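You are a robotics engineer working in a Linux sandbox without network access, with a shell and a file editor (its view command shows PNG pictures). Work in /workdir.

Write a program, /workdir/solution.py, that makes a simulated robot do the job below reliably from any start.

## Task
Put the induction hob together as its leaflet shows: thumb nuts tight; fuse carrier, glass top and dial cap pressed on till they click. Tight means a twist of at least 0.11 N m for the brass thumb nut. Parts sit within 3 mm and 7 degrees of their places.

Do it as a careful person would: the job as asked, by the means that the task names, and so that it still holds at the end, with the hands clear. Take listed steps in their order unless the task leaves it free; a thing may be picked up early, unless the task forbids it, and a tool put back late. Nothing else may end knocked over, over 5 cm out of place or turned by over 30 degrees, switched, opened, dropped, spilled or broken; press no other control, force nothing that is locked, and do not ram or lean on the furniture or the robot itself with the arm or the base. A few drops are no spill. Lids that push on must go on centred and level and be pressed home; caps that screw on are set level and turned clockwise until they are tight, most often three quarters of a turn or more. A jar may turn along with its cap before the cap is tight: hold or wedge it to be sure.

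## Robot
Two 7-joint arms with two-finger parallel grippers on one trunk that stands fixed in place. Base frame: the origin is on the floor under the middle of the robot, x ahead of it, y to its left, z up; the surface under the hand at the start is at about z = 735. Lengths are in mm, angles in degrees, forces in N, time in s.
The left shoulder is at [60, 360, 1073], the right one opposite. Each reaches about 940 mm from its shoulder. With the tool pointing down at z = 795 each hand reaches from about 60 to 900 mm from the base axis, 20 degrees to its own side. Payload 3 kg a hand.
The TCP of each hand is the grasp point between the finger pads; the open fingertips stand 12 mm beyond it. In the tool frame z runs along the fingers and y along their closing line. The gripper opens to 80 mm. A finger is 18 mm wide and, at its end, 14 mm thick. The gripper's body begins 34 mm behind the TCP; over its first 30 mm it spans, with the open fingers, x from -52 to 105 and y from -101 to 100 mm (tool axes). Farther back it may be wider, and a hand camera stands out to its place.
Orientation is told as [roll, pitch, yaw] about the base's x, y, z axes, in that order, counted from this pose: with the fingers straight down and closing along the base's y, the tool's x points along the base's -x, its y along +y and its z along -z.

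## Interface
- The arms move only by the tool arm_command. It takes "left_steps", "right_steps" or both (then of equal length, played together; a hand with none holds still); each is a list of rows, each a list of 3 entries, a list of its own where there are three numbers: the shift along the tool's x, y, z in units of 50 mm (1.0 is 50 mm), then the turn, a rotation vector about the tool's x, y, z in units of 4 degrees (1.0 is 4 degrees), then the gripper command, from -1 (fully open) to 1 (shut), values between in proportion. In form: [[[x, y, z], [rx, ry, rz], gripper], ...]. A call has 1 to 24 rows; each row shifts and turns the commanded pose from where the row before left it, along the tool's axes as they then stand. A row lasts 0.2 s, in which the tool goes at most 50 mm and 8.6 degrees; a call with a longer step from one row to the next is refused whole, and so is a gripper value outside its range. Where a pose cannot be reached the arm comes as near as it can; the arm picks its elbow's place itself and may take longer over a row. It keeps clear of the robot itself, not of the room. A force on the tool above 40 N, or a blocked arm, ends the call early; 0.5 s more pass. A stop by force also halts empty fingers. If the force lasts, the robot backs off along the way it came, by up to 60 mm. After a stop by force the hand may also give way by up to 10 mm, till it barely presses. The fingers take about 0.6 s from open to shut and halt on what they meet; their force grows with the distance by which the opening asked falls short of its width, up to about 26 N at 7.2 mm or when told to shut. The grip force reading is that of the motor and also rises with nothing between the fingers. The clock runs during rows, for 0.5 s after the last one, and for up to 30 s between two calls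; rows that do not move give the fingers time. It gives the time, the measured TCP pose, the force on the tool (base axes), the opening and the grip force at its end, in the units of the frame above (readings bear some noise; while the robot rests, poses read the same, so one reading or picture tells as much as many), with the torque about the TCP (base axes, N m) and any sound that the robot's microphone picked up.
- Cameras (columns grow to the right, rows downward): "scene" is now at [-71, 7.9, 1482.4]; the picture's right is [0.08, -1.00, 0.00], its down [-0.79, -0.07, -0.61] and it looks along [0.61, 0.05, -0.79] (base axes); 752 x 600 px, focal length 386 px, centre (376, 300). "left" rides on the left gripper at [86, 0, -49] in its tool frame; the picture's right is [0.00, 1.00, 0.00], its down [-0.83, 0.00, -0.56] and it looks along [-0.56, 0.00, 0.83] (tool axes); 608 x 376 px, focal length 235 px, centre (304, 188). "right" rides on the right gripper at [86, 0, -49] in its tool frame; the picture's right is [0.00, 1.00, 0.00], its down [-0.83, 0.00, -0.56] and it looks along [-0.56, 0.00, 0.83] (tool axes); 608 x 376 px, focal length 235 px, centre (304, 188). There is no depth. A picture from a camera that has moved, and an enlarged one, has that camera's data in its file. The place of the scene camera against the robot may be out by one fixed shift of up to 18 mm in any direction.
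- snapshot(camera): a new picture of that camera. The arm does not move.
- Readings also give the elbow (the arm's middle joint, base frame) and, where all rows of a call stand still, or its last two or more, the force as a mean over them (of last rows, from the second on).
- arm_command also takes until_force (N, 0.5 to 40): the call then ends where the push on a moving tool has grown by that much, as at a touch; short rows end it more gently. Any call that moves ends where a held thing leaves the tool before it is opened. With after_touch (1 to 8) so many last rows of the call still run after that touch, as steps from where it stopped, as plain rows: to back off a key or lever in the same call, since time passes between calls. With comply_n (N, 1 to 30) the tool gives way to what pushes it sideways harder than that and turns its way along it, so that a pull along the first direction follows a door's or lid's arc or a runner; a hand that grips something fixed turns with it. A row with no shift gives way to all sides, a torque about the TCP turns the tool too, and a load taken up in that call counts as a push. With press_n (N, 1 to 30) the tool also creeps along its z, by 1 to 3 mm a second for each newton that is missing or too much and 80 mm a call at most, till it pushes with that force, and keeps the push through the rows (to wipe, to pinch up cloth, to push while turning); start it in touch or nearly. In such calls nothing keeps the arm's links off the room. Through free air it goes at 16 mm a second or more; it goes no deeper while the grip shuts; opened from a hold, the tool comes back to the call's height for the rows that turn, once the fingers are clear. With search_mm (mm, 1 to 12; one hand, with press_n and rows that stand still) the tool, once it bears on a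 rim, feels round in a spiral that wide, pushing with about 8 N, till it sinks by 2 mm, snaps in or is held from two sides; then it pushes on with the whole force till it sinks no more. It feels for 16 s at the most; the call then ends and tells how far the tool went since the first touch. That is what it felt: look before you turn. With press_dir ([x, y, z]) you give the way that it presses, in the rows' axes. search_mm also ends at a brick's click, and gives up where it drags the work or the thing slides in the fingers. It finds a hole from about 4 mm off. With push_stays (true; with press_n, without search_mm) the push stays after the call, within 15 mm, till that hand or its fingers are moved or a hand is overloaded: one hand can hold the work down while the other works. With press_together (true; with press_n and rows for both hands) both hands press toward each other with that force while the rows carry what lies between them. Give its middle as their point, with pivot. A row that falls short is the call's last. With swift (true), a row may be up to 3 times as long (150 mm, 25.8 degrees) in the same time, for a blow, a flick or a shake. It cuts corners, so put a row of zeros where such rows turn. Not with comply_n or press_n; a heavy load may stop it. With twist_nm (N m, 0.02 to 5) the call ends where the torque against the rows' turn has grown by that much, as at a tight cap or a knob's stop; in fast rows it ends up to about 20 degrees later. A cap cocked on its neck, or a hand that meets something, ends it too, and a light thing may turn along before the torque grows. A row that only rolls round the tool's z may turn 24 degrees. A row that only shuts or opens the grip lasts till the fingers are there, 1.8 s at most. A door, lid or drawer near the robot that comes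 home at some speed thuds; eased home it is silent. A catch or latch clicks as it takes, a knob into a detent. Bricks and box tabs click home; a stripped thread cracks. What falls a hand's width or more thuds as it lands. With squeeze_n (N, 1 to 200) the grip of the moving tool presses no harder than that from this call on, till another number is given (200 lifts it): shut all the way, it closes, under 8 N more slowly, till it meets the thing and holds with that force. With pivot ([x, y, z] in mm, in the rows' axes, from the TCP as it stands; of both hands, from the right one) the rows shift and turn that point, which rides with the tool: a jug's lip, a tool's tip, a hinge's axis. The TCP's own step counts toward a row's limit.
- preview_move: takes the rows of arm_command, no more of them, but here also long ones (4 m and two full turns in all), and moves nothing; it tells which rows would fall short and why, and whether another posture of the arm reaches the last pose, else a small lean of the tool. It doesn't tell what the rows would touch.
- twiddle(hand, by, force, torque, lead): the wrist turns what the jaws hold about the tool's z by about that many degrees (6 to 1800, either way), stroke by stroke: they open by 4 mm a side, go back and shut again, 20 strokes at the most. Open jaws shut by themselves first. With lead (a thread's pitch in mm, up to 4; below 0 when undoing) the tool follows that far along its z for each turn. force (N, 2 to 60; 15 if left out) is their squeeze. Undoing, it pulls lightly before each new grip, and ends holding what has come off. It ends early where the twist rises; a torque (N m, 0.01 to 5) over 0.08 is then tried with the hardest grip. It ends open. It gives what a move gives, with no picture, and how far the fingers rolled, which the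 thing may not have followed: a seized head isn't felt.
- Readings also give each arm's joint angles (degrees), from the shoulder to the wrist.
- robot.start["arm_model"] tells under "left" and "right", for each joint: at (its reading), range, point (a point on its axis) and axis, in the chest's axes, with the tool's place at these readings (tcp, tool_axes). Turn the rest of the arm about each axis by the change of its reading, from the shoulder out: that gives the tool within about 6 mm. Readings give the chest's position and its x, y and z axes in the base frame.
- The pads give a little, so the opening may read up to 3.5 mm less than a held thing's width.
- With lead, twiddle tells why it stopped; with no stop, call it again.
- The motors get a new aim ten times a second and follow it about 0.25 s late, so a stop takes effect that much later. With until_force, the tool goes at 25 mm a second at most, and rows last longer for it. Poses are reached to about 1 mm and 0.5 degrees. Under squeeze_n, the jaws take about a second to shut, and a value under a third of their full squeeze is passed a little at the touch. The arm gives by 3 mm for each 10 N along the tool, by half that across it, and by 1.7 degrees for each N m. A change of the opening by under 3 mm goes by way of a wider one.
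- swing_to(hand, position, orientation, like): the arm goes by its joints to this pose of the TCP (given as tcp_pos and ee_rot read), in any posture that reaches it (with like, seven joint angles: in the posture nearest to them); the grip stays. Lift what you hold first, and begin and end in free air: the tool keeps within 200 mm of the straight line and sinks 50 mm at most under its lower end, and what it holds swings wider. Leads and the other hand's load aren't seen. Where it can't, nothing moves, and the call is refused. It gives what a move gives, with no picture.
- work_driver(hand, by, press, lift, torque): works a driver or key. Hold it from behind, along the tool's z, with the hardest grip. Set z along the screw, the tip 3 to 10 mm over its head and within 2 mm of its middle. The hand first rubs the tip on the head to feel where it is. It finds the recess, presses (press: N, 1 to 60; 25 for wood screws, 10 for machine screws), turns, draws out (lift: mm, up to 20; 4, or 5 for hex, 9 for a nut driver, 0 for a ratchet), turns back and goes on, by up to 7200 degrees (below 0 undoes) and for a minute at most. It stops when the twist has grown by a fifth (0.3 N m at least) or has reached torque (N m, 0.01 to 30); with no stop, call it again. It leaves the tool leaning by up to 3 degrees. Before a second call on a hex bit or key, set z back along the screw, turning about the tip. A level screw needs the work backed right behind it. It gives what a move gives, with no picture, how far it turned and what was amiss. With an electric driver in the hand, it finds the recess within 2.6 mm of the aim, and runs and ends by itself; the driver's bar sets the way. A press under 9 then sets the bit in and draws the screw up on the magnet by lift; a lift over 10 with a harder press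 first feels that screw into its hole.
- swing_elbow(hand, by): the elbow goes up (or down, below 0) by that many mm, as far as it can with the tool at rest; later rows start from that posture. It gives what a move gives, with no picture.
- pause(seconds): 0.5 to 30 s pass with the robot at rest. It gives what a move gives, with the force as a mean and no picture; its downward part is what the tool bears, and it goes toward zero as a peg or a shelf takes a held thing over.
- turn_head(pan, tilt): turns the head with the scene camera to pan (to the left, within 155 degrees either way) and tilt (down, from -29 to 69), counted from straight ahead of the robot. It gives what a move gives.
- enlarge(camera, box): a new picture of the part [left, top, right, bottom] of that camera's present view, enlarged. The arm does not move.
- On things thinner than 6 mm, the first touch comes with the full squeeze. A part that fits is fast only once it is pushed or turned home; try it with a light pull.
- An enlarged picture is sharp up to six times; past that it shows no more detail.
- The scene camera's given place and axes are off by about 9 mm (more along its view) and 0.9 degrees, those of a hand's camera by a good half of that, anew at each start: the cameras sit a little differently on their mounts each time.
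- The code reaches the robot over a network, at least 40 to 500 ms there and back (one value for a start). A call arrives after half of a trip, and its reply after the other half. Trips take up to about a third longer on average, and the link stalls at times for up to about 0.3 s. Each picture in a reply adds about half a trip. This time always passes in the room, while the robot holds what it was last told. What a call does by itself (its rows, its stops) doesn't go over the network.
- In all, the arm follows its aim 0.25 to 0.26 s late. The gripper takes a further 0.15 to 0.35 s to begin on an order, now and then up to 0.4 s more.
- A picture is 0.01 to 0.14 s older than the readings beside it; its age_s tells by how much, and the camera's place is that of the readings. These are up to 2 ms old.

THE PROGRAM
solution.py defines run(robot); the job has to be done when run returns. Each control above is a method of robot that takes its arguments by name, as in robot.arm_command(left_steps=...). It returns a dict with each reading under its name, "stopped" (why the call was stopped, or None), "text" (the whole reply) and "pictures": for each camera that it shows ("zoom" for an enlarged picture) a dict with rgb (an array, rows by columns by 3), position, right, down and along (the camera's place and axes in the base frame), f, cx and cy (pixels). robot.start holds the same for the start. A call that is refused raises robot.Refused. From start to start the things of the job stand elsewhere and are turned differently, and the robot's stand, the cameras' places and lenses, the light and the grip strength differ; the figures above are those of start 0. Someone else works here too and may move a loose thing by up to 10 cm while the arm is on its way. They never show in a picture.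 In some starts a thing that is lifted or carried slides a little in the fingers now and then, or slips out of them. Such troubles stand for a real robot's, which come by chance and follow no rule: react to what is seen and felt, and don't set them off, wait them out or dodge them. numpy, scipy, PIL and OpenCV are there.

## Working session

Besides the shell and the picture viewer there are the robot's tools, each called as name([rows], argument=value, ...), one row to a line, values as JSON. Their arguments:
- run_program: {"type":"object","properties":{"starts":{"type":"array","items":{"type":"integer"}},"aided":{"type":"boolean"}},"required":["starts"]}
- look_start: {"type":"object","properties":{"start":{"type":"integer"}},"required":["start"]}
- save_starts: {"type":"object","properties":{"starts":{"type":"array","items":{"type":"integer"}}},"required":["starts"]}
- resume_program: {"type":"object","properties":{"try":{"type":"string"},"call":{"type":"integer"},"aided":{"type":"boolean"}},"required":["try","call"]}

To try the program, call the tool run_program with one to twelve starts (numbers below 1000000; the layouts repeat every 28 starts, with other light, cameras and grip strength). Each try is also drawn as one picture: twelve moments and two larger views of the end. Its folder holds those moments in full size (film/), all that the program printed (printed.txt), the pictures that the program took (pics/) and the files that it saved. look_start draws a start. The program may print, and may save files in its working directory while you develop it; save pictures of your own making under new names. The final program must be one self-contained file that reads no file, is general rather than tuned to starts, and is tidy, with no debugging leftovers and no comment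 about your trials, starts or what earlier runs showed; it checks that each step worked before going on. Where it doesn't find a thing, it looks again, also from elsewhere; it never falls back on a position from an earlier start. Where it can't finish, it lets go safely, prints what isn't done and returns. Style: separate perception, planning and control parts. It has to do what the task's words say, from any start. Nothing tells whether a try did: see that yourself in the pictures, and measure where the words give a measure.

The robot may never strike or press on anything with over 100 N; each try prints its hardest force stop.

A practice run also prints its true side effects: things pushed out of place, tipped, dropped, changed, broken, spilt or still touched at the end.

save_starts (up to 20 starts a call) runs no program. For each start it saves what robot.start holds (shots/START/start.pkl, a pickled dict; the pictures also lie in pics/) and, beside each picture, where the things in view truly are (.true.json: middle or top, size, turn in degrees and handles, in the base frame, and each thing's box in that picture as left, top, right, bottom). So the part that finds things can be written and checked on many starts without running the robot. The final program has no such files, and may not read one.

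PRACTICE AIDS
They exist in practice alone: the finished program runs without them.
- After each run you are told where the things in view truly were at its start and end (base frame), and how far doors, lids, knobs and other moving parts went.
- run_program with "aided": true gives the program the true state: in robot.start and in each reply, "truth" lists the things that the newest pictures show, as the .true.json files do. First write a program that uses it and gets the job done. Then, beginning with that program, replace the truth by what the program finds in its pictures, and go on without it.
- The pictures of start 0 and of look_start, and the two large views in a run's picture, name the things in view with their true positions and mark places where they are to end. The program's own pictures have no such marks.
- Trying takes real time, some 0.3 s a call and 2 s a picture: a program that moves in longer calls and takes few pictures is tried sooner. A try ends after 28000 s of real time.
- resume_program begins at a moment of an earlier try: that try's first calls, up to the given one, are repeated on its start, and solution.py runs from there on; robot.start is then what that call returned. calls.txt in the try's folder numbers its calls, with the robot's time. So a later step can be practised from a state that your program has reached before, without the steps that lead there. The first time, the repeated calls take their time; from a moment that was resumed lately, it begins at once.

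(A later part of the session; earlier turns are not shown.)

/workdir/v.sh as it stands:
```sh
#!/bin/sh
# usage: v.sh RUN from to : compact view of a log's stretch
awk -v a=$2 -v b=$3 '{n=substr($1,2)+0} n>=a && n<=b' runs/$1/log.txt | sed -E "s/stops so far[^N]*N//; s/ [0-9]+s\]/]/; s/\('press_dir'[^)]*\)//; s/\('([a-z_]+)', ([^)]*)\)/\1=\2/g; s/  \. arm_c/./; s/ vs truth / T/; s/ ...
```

View /workdir/tmp/o.png

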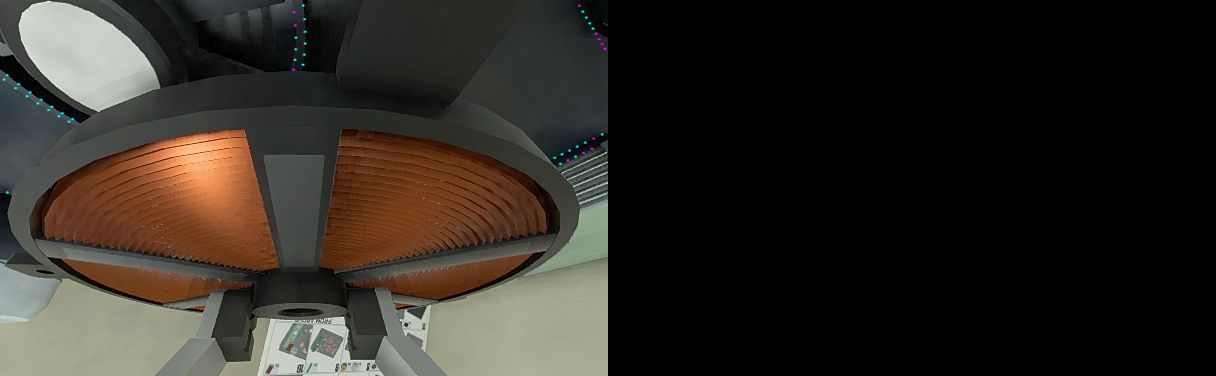

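```bash
cd /workdir; N="^\[[0-9]*\] \. [lr] z|STATE|mount ->" W=150 ./v.sh 024_start44 540 604; echo; N="^\[[0-9]*\] \. [lr] z|STATE|mount ->" W=150 ./v.sh 024_start35 232 286
```

```text
[541] held coil 0.88 d -0.5 -0.2 -0.3 0.1 0.1 -0.0 w 33.1
[544] held coil 0.89 d -0.0 -0.0 0.0 0.0 -0.0 0.0 w 33.1
[544] fit base 0.80 d -0.3 -0.3 0.0 -0.0 0.0 -0.2
[548] held coil 0.88 d -0.0 -0.0 0.0 0.0 0.0 0.0 w 33.1
[548] fit base 0.77 d 0.3 0.7 0.0 -0.0 0.0 -0.7
[553] . until_force=4 l z 868.2 F [0.3, 0.4, -2.9] w 33.1 TOUCH
[554] . press_n=8 search_mm=3 l z 855.4 F [-0.8, 0.2, -1.2] w 33.2 stopped in row 6 (left hand): it sank and bears again, or is held from two sides; t
[555] held coil 0.78/0.86 d -0.0 0.1 0.0 -1.5 0.1 -2.6 w 33.2
[555] fit base 0.65 d 0.1 -1.4 -0.0 -0.0 0.0 0.9
[555] lower -> False -0.4 of 14 xy [0.8 5.4]
[557] held coil 0.90 d -0.1 0.0 -0.1 -0.0 -0.2 -0.1 w 33.2
[557] fit base 0.62 d -1.4 -5.8 -0.0 -0.0 0.0 1.6
[561] . until_force=4 l z 867.9 F [1.6, 1.3, -0.4] w 33.2 
[562] . until_force=6 l z 861.0 F [1.4, -0.5, -2.1] w 33.2 TOUCH
[563] . press_n=8 l z 860.9 F [1.6, 1.2, 3.7] w 33.2 
[563] lower -> True 5.2 of 14 xy [ 0.1 -0.6]
[567] fit base 0.84 d -2.5 3.1 -0.0 -0.0 -0.0 -2.0
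[567] fit coil 0.67/0.47/0.38 d 2.1 -1.8 3.2 -3.5 -1.6 3.0
[567] error -> coil 4.2 mm 4.8 deg T[ 2.7 -1.1 -2.6] yaw -1.2 tilt 6
[567] press coil 7
[570] . swing l z 1335.1 F [-1.3, 0.1, -0.2] w 79.0 
[573] . until_force=4 r z 867.6 F [-0.2, 0.3, 0.3] w 0.0 TOUCH
[574] . press_n=7 r z 867.2 F [-0.9, -1.1, 7.4] w 0.0 
[577] fit base 0.80 d -0.3 1.3 -0.0 -0.0 -0.0 -0.3
[577] fit coil 0.63/0.66/0.28 d 1.5 -3.0 1.2 -3.4 -1.6 4.2
[577] error -> coil 3.6 mm 5.6 deg T[ 2.4 -0.6 -4.6] yaw -0.4 tilt 6
[577] TROUBLE the coil does not sit right @ _run_code <module>:74 run run mount
[581] fit coil 0.75 d 1.8 -2.5 3.3 -0.5 -1.3 -0.2
[581] grasp coil right lean 0 skew 0 handle 34 open 46 T[-0.3 -0.3 -1.1] yaw -0.5 tilt 6
[584] . until_force=6 r z 858.1 F [-0.1, -0.5, 0.8] w 46.5 
[587] held coil 0.28/0.76/..18../0.81 d 1.8 0.0 5.1 0.0 -0.3 2.0 w 33.1
[590] held coil 0.80 d -0.1 -0.0 0.0 -0.1 0.1 -0.1 w 33.1
[590] fit base 0.65 d -0.0 0.4 0.0 0.0 -0.0 0.2
[594] held coil 0.80 d 0.0 -0.0 -0.0 -0.0 -0.0 0.0 w 33.1
[594] fit base 0.66 d -0.7 1.1 -0.0 0.0 0.0 -0.4
[597] . until_force=4 r z 870.7 F [-1.2, 0.3, -2.6] w 33.1 TOUCH
[598] . press_n=8 search_mm=3 r z 857.0 F [-0.9, 0.3, -2.7] w 33.1 stopped in row 6 (right hand): it sank and bears again, or is held from two sides; 
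[599] held coil 0.72/0.73/..18../0.73 d -0.0 -0.1 -1.3 -0.5 0.2 -0.5 w 33.1
[599] fit base 0.68 d -1.4 -0.1 -0.0 0.0 0.0 0.4
[599] lower -> True -0.6 of 14 xy [0.8 0.7]
[603] fit base 0.73 d 0.8 -0.4 0.0 -0.0 -0.0 -0.2
[603] fit coil 0.77/0.72/0.29 d -0.7 0.6 -0.0 -0.4 0.1 -0.1
[603] error -> coil 0.9 mm 0.4 deg T[0.3 0.2 0.7] yaw 0.2

[234] held guide 0.94 d 0.6 0.0 -0.7 0.0 0.1 -0.1 w 3.5
[234] fit base 0.78 d 0.3 -0.1 0.0 0.0 0.0 -0.1
[239] held guide 0.96 d 0.4 -0.1 -0.2 0.1 0.3 0.0 w 3.5
[239] fit base 0.73 d -0.3 -0.2 0.0 0.0 0.0 0.1
[244] . until_force=4 r z 830.2 F [-0.5, -0.5, 0.9] w 3.5 TOUCH
[245] . press_n=8 search_mm=3 r z 822.3 F [-2.6, 4.3, 8.1] w 3.4 the right tool went since the first touch: [-4.5, 1.8, -0.2]
[247] held guide 0.94 d 0.3 0.0 -0.4 -0.1 0.7 -0.1 w 3.4
[247] fit base 0.60 d -0.2 -1.7 0.0 -0.0 0.0 1.2
[247] lower -> False 1.1 of 9.5 xy [-5. 0.9]
[250] held guide 0.97 d 0.3 0.0 -0.1 0.1 0.1 0.1 w 3.4
[250] fit base 0.65 d 1.6 2.2 0.0 -0.0 0.0 0.2
[253] . until_force=4 r z 832.6 F [-0.1, 0.0, 0.5] w 3.5 TOUCH
[254] . press_n=8 search_mm=3 r z 822.3 F [-0.6, 0.0, 0.2] w 3.5 stopped in row 6 (right hand): it sank and bears again, or is held from two sides; th
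[256] held guide 0.95 d 0.1 -0.1 -0.1 0.2 0.3 -0.1 w 3.5
[256] fit base 0.63 d -0.1 -0.5 0.0 -0.0 0.0 -0.3
[256] lower -> False 1.2 of 9.5 xy [-2.9 -1.8]
[259] held guide 0.96 d 0.2 -0.0 -0.0 0.1 0.1 0.0 w 3.5
[259] fit base 0.81 d 2.2 -1.4 -0.0 -0.0 0.0 -0.5
[264] . until_force=4 r z 831.4 F [-0.2, 0.0, -0.2] w 3.5 TOUCH
[265] . press_n=8 search_mm=3 r z 822.2 F [-0.4, 0.3, -0.8] w 3.5 stopped in row 6 (right hand): it sank and bears again, or is held from two sides; t
[267] held guide 0.96 d 0.1 -0.0 -0.2 0.1 0.1 -0.0 w 3.5
[267] fit base 0.75 d -1.2 -0.1 0.0 -0.0 0.0 0.0
[267] lower -> False 1.3 of 9.5 xy [ 0.4 -0.8]
[270] held guide 0.97 d 0.1 -0.0 0.0 0.0 0.1 0.0 w 3.5
[270] fit base 0.76 d -0.0 0.0 0.0 -0.0 0.0 -0.1
[273] . until_force=4 r z 831.5 F [-0.2, -0.1, 0.2] w 3.5 TOUCH
[274] . press_n=8 search_mm=3 r z 822.4 F [0.0, -0.4, 0.0] w 3.5 stopped in row 6 (right hand): it sank and bears again, or is held from two sides; th
[276] held guide 0.95 d -0.0 -0.1 -0.1 0.0 0.2 -0.1 w 3.5
[276] fit base 0.70 d -1.2 -0.8 0.0 -0.0 0.0 0.1
[277] . press_n=8 r z 822.2 F [-2.0, -2.7, 7.5] w 3.5 
[277] lower -> True 1.3 of 9.5 xy [-0.5 0.3]
[282] fit base 0.78 d 0.1 0.5 0.0 0.0 0.0 -0.0
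[282] fit guide 0.95/0.95/0.76 d 0.6 -0.4 1.4 -0.4 0.1 0.3
[282] error -> guide 1.6 mm 0.5 deg T[-1.1 -0.9 2. ] yaw 0.4
[282] press guide 7
[285] . until_force=4 r z 840.3 F [0.6, -0.3, -0.4] w 0.0 TOUCH
[286] . press_n=7 r z 840.1 F [-0.8, -0.1, 6.4] w 0.0 
```

```bash
cd /workdir; cat dev/seats.py; python3 dev/seats.py 024
```

```text
import re,sys,glob,collections
D=collections.defaultdict(list)
for f in sorted(glob.glob(f'/workdir/runs/{sys.argv[1]}_start*/log.txt')):
    s=re.search(r'start(\d+)',f)[1]; kind=None; srch=''; 
    for l in open(f):
        m=re.search(r'grasp ([a-z ]+?) (left|right) lean (\d+)',l)
        if m: kind=m[1]; tag=m[2][0]+m[3]
        if 'search_mm' in l: srch='S'
        m=re.search(r'lower -> (\w+) (\S+) of \S+ xy \[(.*)\]',l)
        if m:
            xy=[float(v) for v in m[3].split()]; D[kind].append(f"{s}{tag}:{'' if m[1]=='True' else 'X'}{srch}{m[2]}"+(f"({xy[0]:.0f},{xy[1]:.0f})" if max(map(abs,xy))>1 else '')); srch=''
for k,v in D.items(): print(k,*v)
guide 28l28:S1.2(2,0) 31r0:0.7 34r19:0.7 35r10:XS1.1(-5,1) 35r10:XS1.2(-3,-2) 35r10:XS1.3 35r10:S1.3 36l28:0.6 37r19:0.4 39r10:0.4 42r28:-0.5
rotor 28r0:-0.6 31r10:-0.2 34l0:S-0.2 35l0:-0.7 36l0:0.1 37r0:-0.8 39l10:-0.1 42l0:-0.5 44l0:0.0
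bracket 28l0:-0.1 34l0:-0.3 35l0:-0.2 36l0:-0.1 37l0:-0.3 39l0:-0.2 42l0:-0.6 44l0:0.1
main board 28r0:S0.2 34l0:0.1 35r0:1.0 36r0:-0.0 37l0:S-0.2(-2,3) 39r0:0.2 42r0:0.0 44r0:1.1
fuse 28r10:S-1.1 35l0:S-0.6 36l0:S-0.3 39r0:S-0.4 42l0:-0.3 44r0:S0.4
sink 28l0:2.8 35r19:3.4(-1,-1) 36l0:2.3 37r0:0.8 39r0:-1.2 42l0:1.6 44l0:1.6
grille 28r28:S0.9(-3,0) 31r0:XS-0.6(-1,2) 31r0:S-0.5(-1,2) 35r0:S-0.3 36l0:S-0.0 37r10:-0.3 39r10:-0.3 42l28:-0.3 44r19:0.1
inlet 28r19:0.6 31l0:S-0.0 35r10:1.1 36r0:0.3 37l0:S0.5 39l0:-0.1 42l0:S0.3 44r0:0.7
coil 28l10:-0.1 31r0:-0.1 35l0:-0.3 37r0:0.3 39l0:-0.2 44l28:XS-0.4(1,5) 44l28:5.2 44r0:S-0.6
sensor 28l0:0.4 31l0:0.4 35r0:1.3 37r0:0.6(0,-1) 39r0:0.4
nut 28r0:3.6 28l0:3.8 28r0:4.1(0,-1) 31r0:3.7 31r0:3.9 35l0:3.6 35r0:4.0 35r0:4.4 36l0:4.0 36l0:4.0 37l0:4.2 37l0:S4.1 37r0:3.9 39l0:4.1 39l0:4.1 39l0:3.9 42r0:3.8 42l0:4.0 42r0:4.1 44r0:4.5 44l0:4.4 44r0:4.7
key board 28r0:S-0.0(-1,2) 31r0:0.4 35r0:1.0 36r0:-0.2 37r0:0.1 39r0:-0.1 42r0:0.1 44r0:S1.3(2,-1)
display 28r0:S2.1(-2,-1) 31l0:XS0.8(-1,2) 31l0:XS0.9(-1,2) 31l0:XS0.7(0,2) 31l0:0.7 35r0:XS1.3(2,0) 35r0:S1.4(0,-2) 36r0:-0.1 37r0:2.4 39r0:S0.1 42r0:S0.3 44l0:3.2
cap 28r0:S-0.9(0,2) 35r0:-0.2(1,1) 37l0:-1.1(1,-2) 39r0:-0.7(2,0) 42r0:-1.9(2,0) 44r0:-0.4
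```

```bash
cd /workdir; ls; wc -l src/*.py; ls dev; ls runs | tail -15; cat build.sh; cat dev/ed.py
```

```text
__pycache__
build.sh
dev
lg.sh
pics
res.sh
runs
shots
solution.py
src
start0
tmp
v.sh
   118 src/a_geometry.py
   176 src/b_shapes.py
   179 src/c_models.py
   144 src/c_parts.py
   239 src/d_vision.py
   332 src/e_find.py
   105 src/e_scene.py
   109 src/f_reach.py
   142 src/g_relief.py
   342 src/h_plan.py
   209 src/k_hand.py
   199 src/l_look.py
   267 src/m_handle.py
   138 src/n_pair.py
   217 src/z_job.py
  2916 total
bias.py
cal0.py
cal1.py
cal2.py
calx.py
chk.py
core.py
det0.py
det1.py
det2.py
det3.py
det4.py
dims.py
ed.py
hand.py
harness.py
iktest.py
jt.py
lib0.py
mont.py
mv.py
par.sh
prep.py
rd.py
reachstat.py
rp.py
seats.py
sfm.py
sh.py
shaft.py
slid.py
stand.py
survey.py
sv.py
t1.py
t2.py
t3.py
t4.py
t5.py
t6.py
t7.py
tones.py
topview.py
tri.py
tw.py
023_start1
023_start10
023_start2
023_start4
023_start5
024_start28
024_start31
024_start34
024_start35
024_start36
024_start37
024_start39
024_start41
024_start42
024_start44
#!/bin/sh
# usage: build.sh [extra files appended after the modules]
cd /workdir; cat src/*.py "$@" > solution.py; python3 -m py_compile solution.py && wc -l solution.py
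import re
def sub(f,a,b,n=1):
    p='/workdir/src/'+f.replace('.py','')+'.py' if '/' not in f else '/workdir/'+f
    s=open(p).read(); assert s.count(a)>=1,(f,a); open(p,'w').write(s.replace(a,b) if n==0 else s.replace(a,b,n))
def put(f,name,new):
    """replace def/class `name` (with its decorators; 'Class.method' for methods) by new text"""
    import ast
    p='/workdir/src/'+f.replace('.py','')+'.py'; s=open(p).read(); body=ast.parse(s).body
    for part in name.split('.'):
        node=next(x for x in body if getattr(x,'name',None)==part); body=node.body
    a=min([node.lineno]+[d.lineno for d in node.decorator_list])-1; L=s.split('\n'); b=node.end_lineno
    if not new:
        while b<len(L) and not L[b].strip(): b+=1
    open(p,'w').write('\n'.join(L[:a]+(new.strip('\n').split('\n') if new else [])+L[b:]))
```

```bash
cd /workdir; cat src/z_job.py
```

```text
# ======================================================================================
# The job, in the leaflet's order
# ======================================================================================

class Job:
    """The base is filled while it stands on the glass, where both hands reach it; then it goes back on the table."""
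    SHIFT = 62.0  # how far the glass can be moved along its rest
    TRIES = 6

    def __init__(self, crew):
        self.crew, self.scene = crew, crew.scene
        self.finder = Finder(crew)
        self.handler, self.pair = Handler(crew, self.finder), Pair(crew, self.finder)
        self.base, self.glass, self.rest = map(self.scene.first, ("base", "glass", "rest"))
        self.parts = {}  # the part of each seat that has been begun
        self.fastened, self.checked = set(), set()  # the seats that have clicked or come tight; those found right
        self.shifts, self.cleared = [0.0, self.SHIFT, -self.SHIFT], False

    def undone(self):
        return [seat for seat in LEAFLET if seat not in self.checked or self.parts[seat] not in self.scene.parents]

    def next_step(self):
        """The step that is due, with its arguments; None when all is done."""
        seat = next(iter(self.undone()), None)
        on_table = self.base.pose[2, 3] < self.scene.table.z + 10 and not self.handler.holder(self.base)
        on_glass = not on_table and not self.handler.holder(self.base)
        if seat is None:
            return None
        if not self.cleared:
            return self.clear_round_glass,
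        if seat is LEAFLET[0] and not on_glass:
            return self.raise_base,
        if seat.kind == "glass":
            return (self.close, seat) if on_table else (self.lower_base,)
        return self.mount, seat

    def run(self):
        """Does step after step; after trouble it sets things right and does the step that is then due."""
        troubles, lost = collections.Counter(), []
        while step := self.next_step():
            try:
                if lost:
                    self.empty_hands()
                    self.finder.find_again(lost[-1].body, lost[-1].near)
                    lost.pop()
                else:
                    step[0](*step[1:])
            except Trouble as trouble:
                troubles[step] += 1
                if troubles[step] == self.TRIES:
                    raise
                lost += [trouble] * isinstance(trouble, Lost)
                self.back_off()

    def back_off(self):
        if self.pair.grips:
            self.pair.release()
        for hand in self.crew.hands:
            if hand.tool[2, 3] < self.scene.table.z + 180:
                hand.rise(50, 10)

    def empty_hands(self):
        for hand in self.crew.hands:
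            if hand.load:
                self.handler.put_aside(hand.load)

    def stack(self, shift):
        """The glass, that far along its rest, and the base on top of it."""
        home = raised(self.rest.pose, SHAPES["rest"].high[2])
        return [Body("glass", home @ pose_of((shift, 0, 0))), Body("base", raised(home, SHAPES["glass"].high[2]))]

    def working_shift(self):
        """Where the glass is to lie while it bears the base, so that the base can afterwards be set down beside it."""
        glass, base = self.stack(0.0)
        relief = Relief(self.scene.table, [glass, *self.scene.without(self.glass, self.base, *self.scene.loose())])
        return self.SHIFT if plan_stand(self.crew.reaches, base.pose, glass.pose, relief) is None else 0.0

    def working_relief(self, body, *others):
        """The relief as it will be with the base on the glass, where it may wander a little, without that body."""
        glass, base = self.stack(self.working_shift)
        bases = [Body("base", shifted(base.pose, 14 * heading(angle))) for angle in range(0, 360, 60)]
        return Relief(self.scene.table, [*self.scene.without(body, self.glass, self.base), glass, *bases, *others])

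    def crowded(self):
        """The parts that the hands could not take once the base is on the glass."""
        near = [body for body in self.scene.loose() if distance(body.pose, self.rest.pose) < 330]
        return [body for body in near if not can_take(holds_of(self.crew.reaches, body.kind, 28), body.pose, self.working_relief(body))]

    def clear_away(self, body):
        """Moves a part to a place where the glass and the base will not be in the way."""
        swept = [self.stack(shift)[0] for shift in (self.SHIFT, -self.SHIFT)]
        later = self.working_relief(body, Body("base", self.base.pose), *swept)
        self.handler.put_aside(body, later=later)

    def shift_glass(self, shift):
        crew, scene = self.crew, self.scene
        if abs(apply(inverse(self.rest.pose), self.glass.pose[:3, 3])[0] - shift) < 12:
            return
        goal = glass_on_rest(self.rest.pose, shift, Relief(scene.table, [self.base]))
        for body in scene.loose():
            if overlap(body, Body("glass", raised(goal, -1))) > 0:
                self.clear_away(body)
        self.pair.lay(self.glass, goal)

    def clear_round_glass(self):
        """Gets the parts out from under the glass and from close beside it; the glass is shifted to uncover them."""
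        crew, scene = self.crew, self.scene
        self.empty_hands()
        while self.shifts and (scene.missing() or self.crowded()):
            shift = self.shifts[0]
            self.shift_glass(shift)
            for across in (-80, 0, 80) if shift else ():
                if scene.missing():
                    spot = apply(self.rest.pose, (-np.sign(shift) * 135, across, 8))
                    scene.bodies += self.finder.inspect(spot, scene.missing(), scene.bodies, 210, 65)
            for body in self.crowded():
                if can_take(holds_of(crew.reaches, body.kind), body.pose, crew.relief(body)):
                    self.clear_away(body)
            self.shifts.pop(0)
        self.shift_glass(self.working_shift)
        self.cleared = True

    def raise_base(self):
        goals = [self.glass.pose @ pose_of((-self.working_shift, 0, SHAPES["glass"].high[2]))]
        self.handler.set_down(*self.handler.fetch(self.base, goals))

    def part_for(self, seat):
        if seat not in self.parts:
            free = [body for body in self.scene.loose(seat.kind) if body not in self.parts.values()]
            if not free:
                self.finder.search(self.finder.overview())
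                raise Trouble(f"the {seat.kind} has not been found")
            self.parts[seat] = free[0]
        return self.parts[seat]

    def mount(self, seat):
        """Puts one part on, fastens it and checks it."""
        handler, body, hand = self.handler, self.part_for(seat), None
        if not handler.holder(body):
            self.empty_hands()
        self.checked.discard(seat)
        self.crew.link.sounds.clear()
        if body not in self.scene.parents:
            self.fastened.discard(seat)
            hand = handler.seat(body, seat)
            if seat.fastening != "thread":
                handler.let_go(hand, 45)
        if seat.fastening and seat not in self.fastened:
            hand = handler.tighten(body, seat, hand) if seat.fastening == "thread" else self.click(body, seat, hand)
            self.fastened.add(seat)
        off, turned = handler.error(body, seat, hand)
        if not seat.fastening and (off > 1.4 or turned > 3):
            off, turned = handler.error(body, seat, handler.press(body, 7, hand))
        if off > 2.4 or turned > 5.5:
            if seat.fastening:
                self.fastened.discard(seat)
            else:
                del self.scene.parents[body]
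            raise Trouble(f"the {seat.kind} does not sit right")
        self.scene.move(body, seat.nearest(self.scene.parents[body].pose, body.pose))
        self.checked.add(seat)

    def click(self, body, seat, hand):
        """Presses a part that has not clicked yet; if it then neither clicks nor sits right, it is to be put on anew."""
        if not self.crew.link.clicked():
            hand = self.handler.press(body, 29, hand)
        if not self.crew.link.clicked() and self.handler.error(body, seat, hand)[0] > 1:
            del self.scene.parents[body]
            raise Trouble(f"the {seat.kind} does not click")
        return hand

    def lower_base(self):
        """Takes the filled base to the table; the cap is moved if it lies in the way."""
        crew, caps = self.crew, self.scene.loose("cap")
        self.empty_hands()
        plans = (plan_stand(crew.reaches, self.base.pose, self.glass.pose, crew.relief(self.base, *gone)) for gone in ([], caps))
        goal = next((plan for plan in plans if plan is not None), None)
        if goal is None:
            raise Trouble("there is no place on the table for the base")
        for cap in caps:
            later = Relief(self.scene.table, [*self.scene.without(cap), Body("glass", raised(goal, 38))])
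            if later.room(cap.cloud + 3 * UP) < 6:
                self.handler.put_aside(cap, later=later)
        self.pair.lay(self.base, goal)

    def close(self, seat):
        """Puts the glass on, and presses it home if it has not gone there."""
        glass, link = self.glass, self.crew.link
        self.pair.put_on(glass, seat)
        off = distance(glass.pose, self.base.pose @ seat.pose)
        if off < 8 and (off > 2.5 or not link.clicked()):
            self.handler.press(glass, 29)
        if not link.clicked():
            raise Trouble("the glass does not click")
        glass.pose = flat_pose(*glass.pose[:2, 3], (self.base.pose @ seat.pose)[2, 3], yaw_of(glass.pose))
        self.scene.parents[glass], self.parts[seat] = self.base, glass
        self.checked.add(seat)


def run(robot):
    crew, job = Crew(robot), None
    try:
        Survey(crew).run()
        job = Job(crew)
        job.run()
    except Trouble as trouble:
        print(f"Gave up: {trouble}. Not done:", ", ".join(seat.kind for seat in (job.undone() if job else LEAFLET)))
        if job:
            with contextlib.suppress(Trouble):
                job.back_off()
                job.empty_hands()
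    for hand in crew.hands:
        with contextlib.suppress(Trouble):
            crew.park(hand)
```

```bash
cd /workdir; cat src/m_handle.py
```

```text
# ======================================================================================
# Control: taking, carrying and seating a part
# ======================================================================================

class Handler:
    """Moves things with one hand. Each method begins from whatever state an earlier try has left."""

    def __init__(self, crew, finder):
        self.crew, self.scene, self.finder = crew, crew.scene, finder

    def holder(self, body):
        return next((hand for hand in self.crew.hands if hand.load is body), None)

    def fetch(self, body, goals, lean=90):
        """Gets a thing into a hand that can set it down at one of the goals, if need be by way of a free place."""
        crew, holds = self.crew, holds_of(self.crew.reaches, body.kind, lean)
        for _ in range(8):
            hand = self.holder(body)
            carry = hand and hand.grip.lean < lean + 8 and plan_carry([(hand.reach, hand.grip)], None, goals, crew.relief())
            if carry:
                return hand, carry.goal
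            if not hand and tipped(body.pose):
                self.set_upright(body)
            elif hand or not self.take(body, lambda: plan_carry(holds, body.pose, goals, crew.relief(body))):
                self.put_aside(body, onward(holds, goals, crew.relief(body)))
        raise Trouble(f"no grip on the {body.kind} leads to its place")

    def put_aside(self, body, next_holds=None, later=None):
        """Sets a thing down at a free place from where one of the next holds can take it; later is the relief to go by."""
        crew, hand = self.crew, self.holder(body)
        holds = [(hand.reach, hand.grip)] if hand else holds_of(crew.reaches, body.kind)
        next_holds = holds_of(crew.reaches, body.kind, 19)[:40] if next_holds is None else next_holds

        def plan(then=next_holds, attitude=np.eye(3)):
            relief = crew.relief(body)
            return plan_staging(body.kind, holds, None if hand else body.pose, relief, later or relief, then, attitude)

        if hand:
            carry = plan() or plan(holds) or plan(holds, attitude_of(unit(nearest_up(body.kind, body.pose))))
        else:
            carry = self.take(body, plan)
        if carry is None:
            raise Trouble(f"there is no free place for the {body.kind}")
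        self.set_down(self.holder(body), carry.goal)

    def set_upright(self, body):
        """Turns a part that has fallen over nearer to upright."""
        if SYMMETRY.get(body.kind) == 0 and body.pose[2, 2] < -0.95:
            reach = min(self.crew.reaches, key=lambda arm: arm.span(body.centre))
            body.pose = body.pose @ flat_pose(0, 0, 0, yaw_of(body.pose) - bearing(body.centre - reach.shoulder))
        carry = self.take(body, lambda: plan_righting(self.crew.reaches, body, self.crew.relief(body)))
        if carry is None:
            raise Trouble(f"the {body.kind} has fallen over and can't be set upright")
        self.set_down(self.holder(body), carry.goal)

    def take(self, body, plan):
        """Looks at a thing from just above, grips it and lifts it a little.

        Plan gives the carry for its present pose. That carry is the result; None if there is none.
        """
        crew = self.crew
        for _ in range(4):
            carry = plan()
            if carry is None:
                return None
            hand, planned = crew.use(carry.reach), body.pose
            hand.asked = taking(carry.reach, carry.grip, planned, crew.relief(body))[1]
            hand.travel(raised(planned @ carry.grip.entry, 70), crew.relief())
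            self.finder.confirm(body, hand.pictures(body.cloud))
            taken = taking(carry.reach, carry.grip, body.pose, crew.relief(body))
            if taken and distance(planned, body.pose) < 15 and angle_between(planned, body.pose) < 12:
                self.grasp(hand, body, carry.grip, taken[1])
                return carry
        raise Trouble(f"the {body.kind} can't be gripped")

    def grasp(self, hand, body, grip, opening):
        goal = body.pose @ grip.entry
        clear = max(8.0, body.cloud[:, 2].max() - apply(goal, (0, 0, 12))[2] + 3)
        hand.asked = opening
        hand.move(raised(goal, clear + 6))
        hand.move(raised(goal, clear))
        if hand.feel(goal, 3, 6) and distance(hand.tool, goal) > 2.5:
            hand.fail(goal, f"met something beside the {body.kind}")
        hand.jaws(0)
        if not hand.spans(grip.handle.width):
            hand.jaws(opening)
            raise Lost(body)
        hand.load, hand.grip, hand.hold, hand.borne = body, grip, inverse(grip.tool), 1.0
        self.scene.parents.pop(body, None)
        hand.move(raised(hand.tool, 14), step=4)
        self.see_load(hand)

    def see_load(self, hand, pictures=None):
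        """Finds how the load sits in the fingers, where it may have slid; whether it could be made out."""
        body, scene = hand.load, self.scene
        pictures = pictures or hand.pictures(apply(hand.tool @ hand.hold, body.shape.hull), 3)
        tool = pictures[0].screens[0].pose
        scene.move(body, tool @ hand.hold)
        firm, slid = (Belief(spread, tool[:3, :3]) for spread in ((0.6, 0.5, 0.6, 0.4, 1.0, 1.0), (3, 0.5, 3, 2, 6, 2)))
        best = scene.trial(body, body.pose, pictures, firm, (2, 1, 0.5, 0.3))
        for slide in slides():
            if best[0] > min(0.86, hand.borne - 0.04):
                break
            other = scene.trial(body, tool @ slide @ hand.hold, pictures, slid, (4, 2, 1, 0.5, 0.3))
            best = other if other[0] > best[0] + 0.04 else best
        if best[0] < 0.42:
            return False
        scene.move(body, best[1])
        hand.hold, hand.borne = inverse(tool) @ body.pose, max(best[0], 0.72)
        if distance(inverse(hand.hold), hand.grip.tool) > 3 or angle_between(inverse(hand.hold), hand.grip.tool) > 6:
            hand.grip = Grip(inverse(hand.hold), hand.grip.handle)
        return True

    def bring(self, hand, pose):
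        body = hand.load
        hand.travel(pose @ inverse(hand.hold), self.crew.relief(), apply(hand.hold, body.shape.cloud[::5]), body.kind == "base")

    def let_go(self, hand, height=60):
        body, grip = hand.load, hand.grip
        self.scene.move(body, hand.tool @ hand.hold)
        hand.load = None
        hand.jaws(grip.opening(2.5, False))
        hand.rise(22, 6)
        hand.rise(height - 22)

    def set_down(self, hand, goal):
        """Carries the load to a flat place."""
        body = hand.load
        self.bring(hand, raised(goal, 24))
        begin = 4 if self.see_load(hand) else 14
        tool = goal @ inverse(hand.hold)
        hand.descend(raised(tool, begin), 1.0)
        hand.feel(raised(tool, -6), 1, 5 if body.kind == "base" else 3)
        self.let_go(hand)
        self.scene.settle(body, apply(goal, body.shape.hull)[:, 2].min())
        self.finder.confirm(body, hand.pictures(body.cloud))

    def seat(self, body, seat):
        """Carries a part over its seat, lines it up by sight and lowers it; gives the hand, which still holds it."""
        scene, parent = self.scene, self.scene.first(seat.parent)
        hand, goal = self.fetch(body, seat.poses(parent.pose), seat.lean)
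        self.bring(hand, raised(goal, seat.entry + 22))
        for height in (22, 7):
            hand.descend(raised(goal, seat.entry + height) @ inverse(hand.hold), 2.0)
            goal = self.line_up(hand, seat, goal)
        for miss in misses():
            hand.descend(shifted(goal, miss + (seat.entry + 1.5) * UP) @ inverse(hand.hold))
            if self.lower(hand, seat, goal):
                scene.parents[body] = parent
                return hand
            hand.rise(seat.entry + 7 - hand.height_over(goal), 4)
            goal = self.line_up(hand, seat, goal)
        hand.rise(25, 10)
        self.put_aside(body)
        raise Trouble(f"the {body.kind} does not go into its seat")

    def line_up(self, hand, seat, goal):
        """Sees the load and its seat in the same pictures, and gives the pose that it is to have."""
        body, grip = hand.load, hand.grip
        pictures = hand.pictures(np.vstack([apply(pose, body.shape.hull) for pose in (hand.tool @ hand.hold, goal)]), 12)
        self.see_load(hand, pictures)
        self.see_parent(seat, pictures)
        goal = seat.nearest(self.scene.first(seat.parent).pose, body.pose)
        if hand.grip is not grip and not setting(hand.reach, hand.grip, [goal], self.crew.relief()):
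            raise Trouble(f"the {body.kind} has slid in the fingers")
        return goal

    def see_parent(self, seat, pictures):
        parent = self.scene.first(seat.parent)
        carrier = parent if parent.kind == "glass" else self.scene.first("base")
        self.finder.follow(carrier, pictures)
        if parent is not carrier and not self.scene.refit(parent, pictures, SEATED, (1.5, 0.7, 0.4)):
            raise Lost(parent)

    def lower(self, hand, seat, goal):
        """Lowers the load into its seat, and feels for the way in if it meets the rim; whether it has gone in."""
        body, link = hand.load, self.crew.link
        for low, step, force in ((seat.entry - 3.5, 0.8, 4), (2.5, 2, 6), (-3, 1, 5)):
            if hand.height_over(goal) > low and hand.feel(raised(hand.tool, low - hand.height_over(goal)), step, force):
                break
        if hand.height_over(goal) > seat.entry - 2.5 and not link.clicked():
            hand.push(8, search_mm=3)
            if not link.clicked():
                goal = self.line_up(hand, seat, goal)
                if hand.height_over(goal) > seat.entry - 2 or np.linalg.norm((goal - body.pose)[:2, 3]) > 1.8:
                    return False
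        if seat.fastening == "click" and not link.clicked():
            hand.push(22)
        elif not seat.fastening and hand.height_over(goal) > hand.grip.handle.short + 1.5:
            hand.push(8)
        return True

    def tighten(self, body, seat, hand=None):
        """Screws a nut that sits on its stud down till it is tight; gives the hand that did it."""
        crew, parent, grip = self.crew, self.scene.first(seat.parent), grips_of(body.kind)[0]
        if hand is None:
            carry = plan_carry(holds_of(crew.reaches, body.kind, 0), None, seat.poses(parent.pose), crew.relief(body))
            if carry is None:
                raise Trouble(f"the {body.kind} can't be reached on its stud")
            hand = crew.use(carry.reach)
            hand.asked = grip.opening(4)
            hand.travel(raised(carry.goal @ grip.tool, 30), crew.relief())
            self.see_parent(seat, hand.pictures(body.cloud, 12))
        home = raised(seat.nearest(parent.pose, hand.tool @ inverse(grip.tool)) @ grip.tool, grip.handle.short)
        over, hand.load = raised(home, hand.tool[2, 3] - home[2, 3]), None
        if distance(hand.tool, over) > 1.2 or angle_between(hand.tool, over) > 2 or distance(over, home) > 6:
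            hand.jaws(grip.opening(4))
            hand.move(over, step=4)
            hand.descend(home)
        hand.asked, tight = grip.opening(4), False
        for spell in range(5):
            stop = crew.link.call("twiddle", hand=hand.side, by=900, force=30, torque=1.3 * TIGHT, lead=0.25)["stopped"] or ""
            hand.move(raised(hand.tool, home[2, 3] - hand.tool[2, 3]), step=4)
            tight = bool(stop or spell > 1) and self.resists(hand, grip)
            if tight or "nothing" in stop:
                break
        hand.rise(22, 6)
        hand.rise(23)
        self.scene.move(body, seat.nearest(parent.pose, body.pose))
        if "nothing" in stop and not tight:
            raise Lost(body)
        if not tight:
            raise Trouble(f"the {body.kind} does not come tight")
        return hand

    @staticmethod
    def resists(hand, grip):
        """Takes the nut that stands between the open fingers and turns it slowly; whether that needs the twist asked for."""
        hand.play([hand.row(rotvec=np.radians((0, 0, -12)))] * 2)
        hand.jaws(0)
        held = hand.spans(grip.handle.width)
        stopped = hand.play([hand.row(rotvec=np.radians((0, 0, 2.5)))] * 12, twist_nm=1.1 * TIGHT)["stopped"]
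        hand.jaws(grip.opening(4))
        return held and bool(stopped)

    def error(self, body, seat, hand=None):
        """How far a part is from its seat, in mm and degrees, as that hand sees it or else as it looks from elsewhere."""
        scene, parent = self.scene, self.scene.first(seat.parent)
        released = inverse(parent.pose) @ body.pose
        scene.move(body, seat.nearest(parent.pose, body.pose))
        views = (self.crew.view(body.centre, 130 + body.shape.radius, facing=facing) for facing in (0, 90, -90))
        for viewer in filter(None, itertools.chain([hand], views)):
            pictures = viewer.pictures(body.cloud, 12)
            self.see_parent(seat, pictures)
            starts = [parent.pose @ released, raised(body.pose, seat.entry)]
            if scene.refit(body, pictures, Belief((0.7, 0.7, 4, 3, 3, 3)), least=0.5, starts=starts):
                right = seat.nearest(parent.pose, body.pose)
                return distance(right, body.pose), angle_between(right, body.pose)
        raise Lost(body)

    def press(self, body, force, hand=None):
        """Presses on the middle of a thing's handle with shut fingers; gives the hand that did it."""
        crew = self.crew
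        found = plan_press(crew.reaches, body, crew.relief(), hand and hand.tool)
        if found is None:
            raise Trouble(f"the {body.kind} can't be pressed")
        hand, tool = crew.use(found[0]), found[1]
        hand.asked = 0.0
        hand.travel(raised(tool, 30), crew.relief())
        hand.move(raised(tool, 6))
        if hand.feel(raised(tool, -8), 1, 4):
            hand.push(force)
        hand.rise(45)
        hand.jaws(60)
        return hand
```

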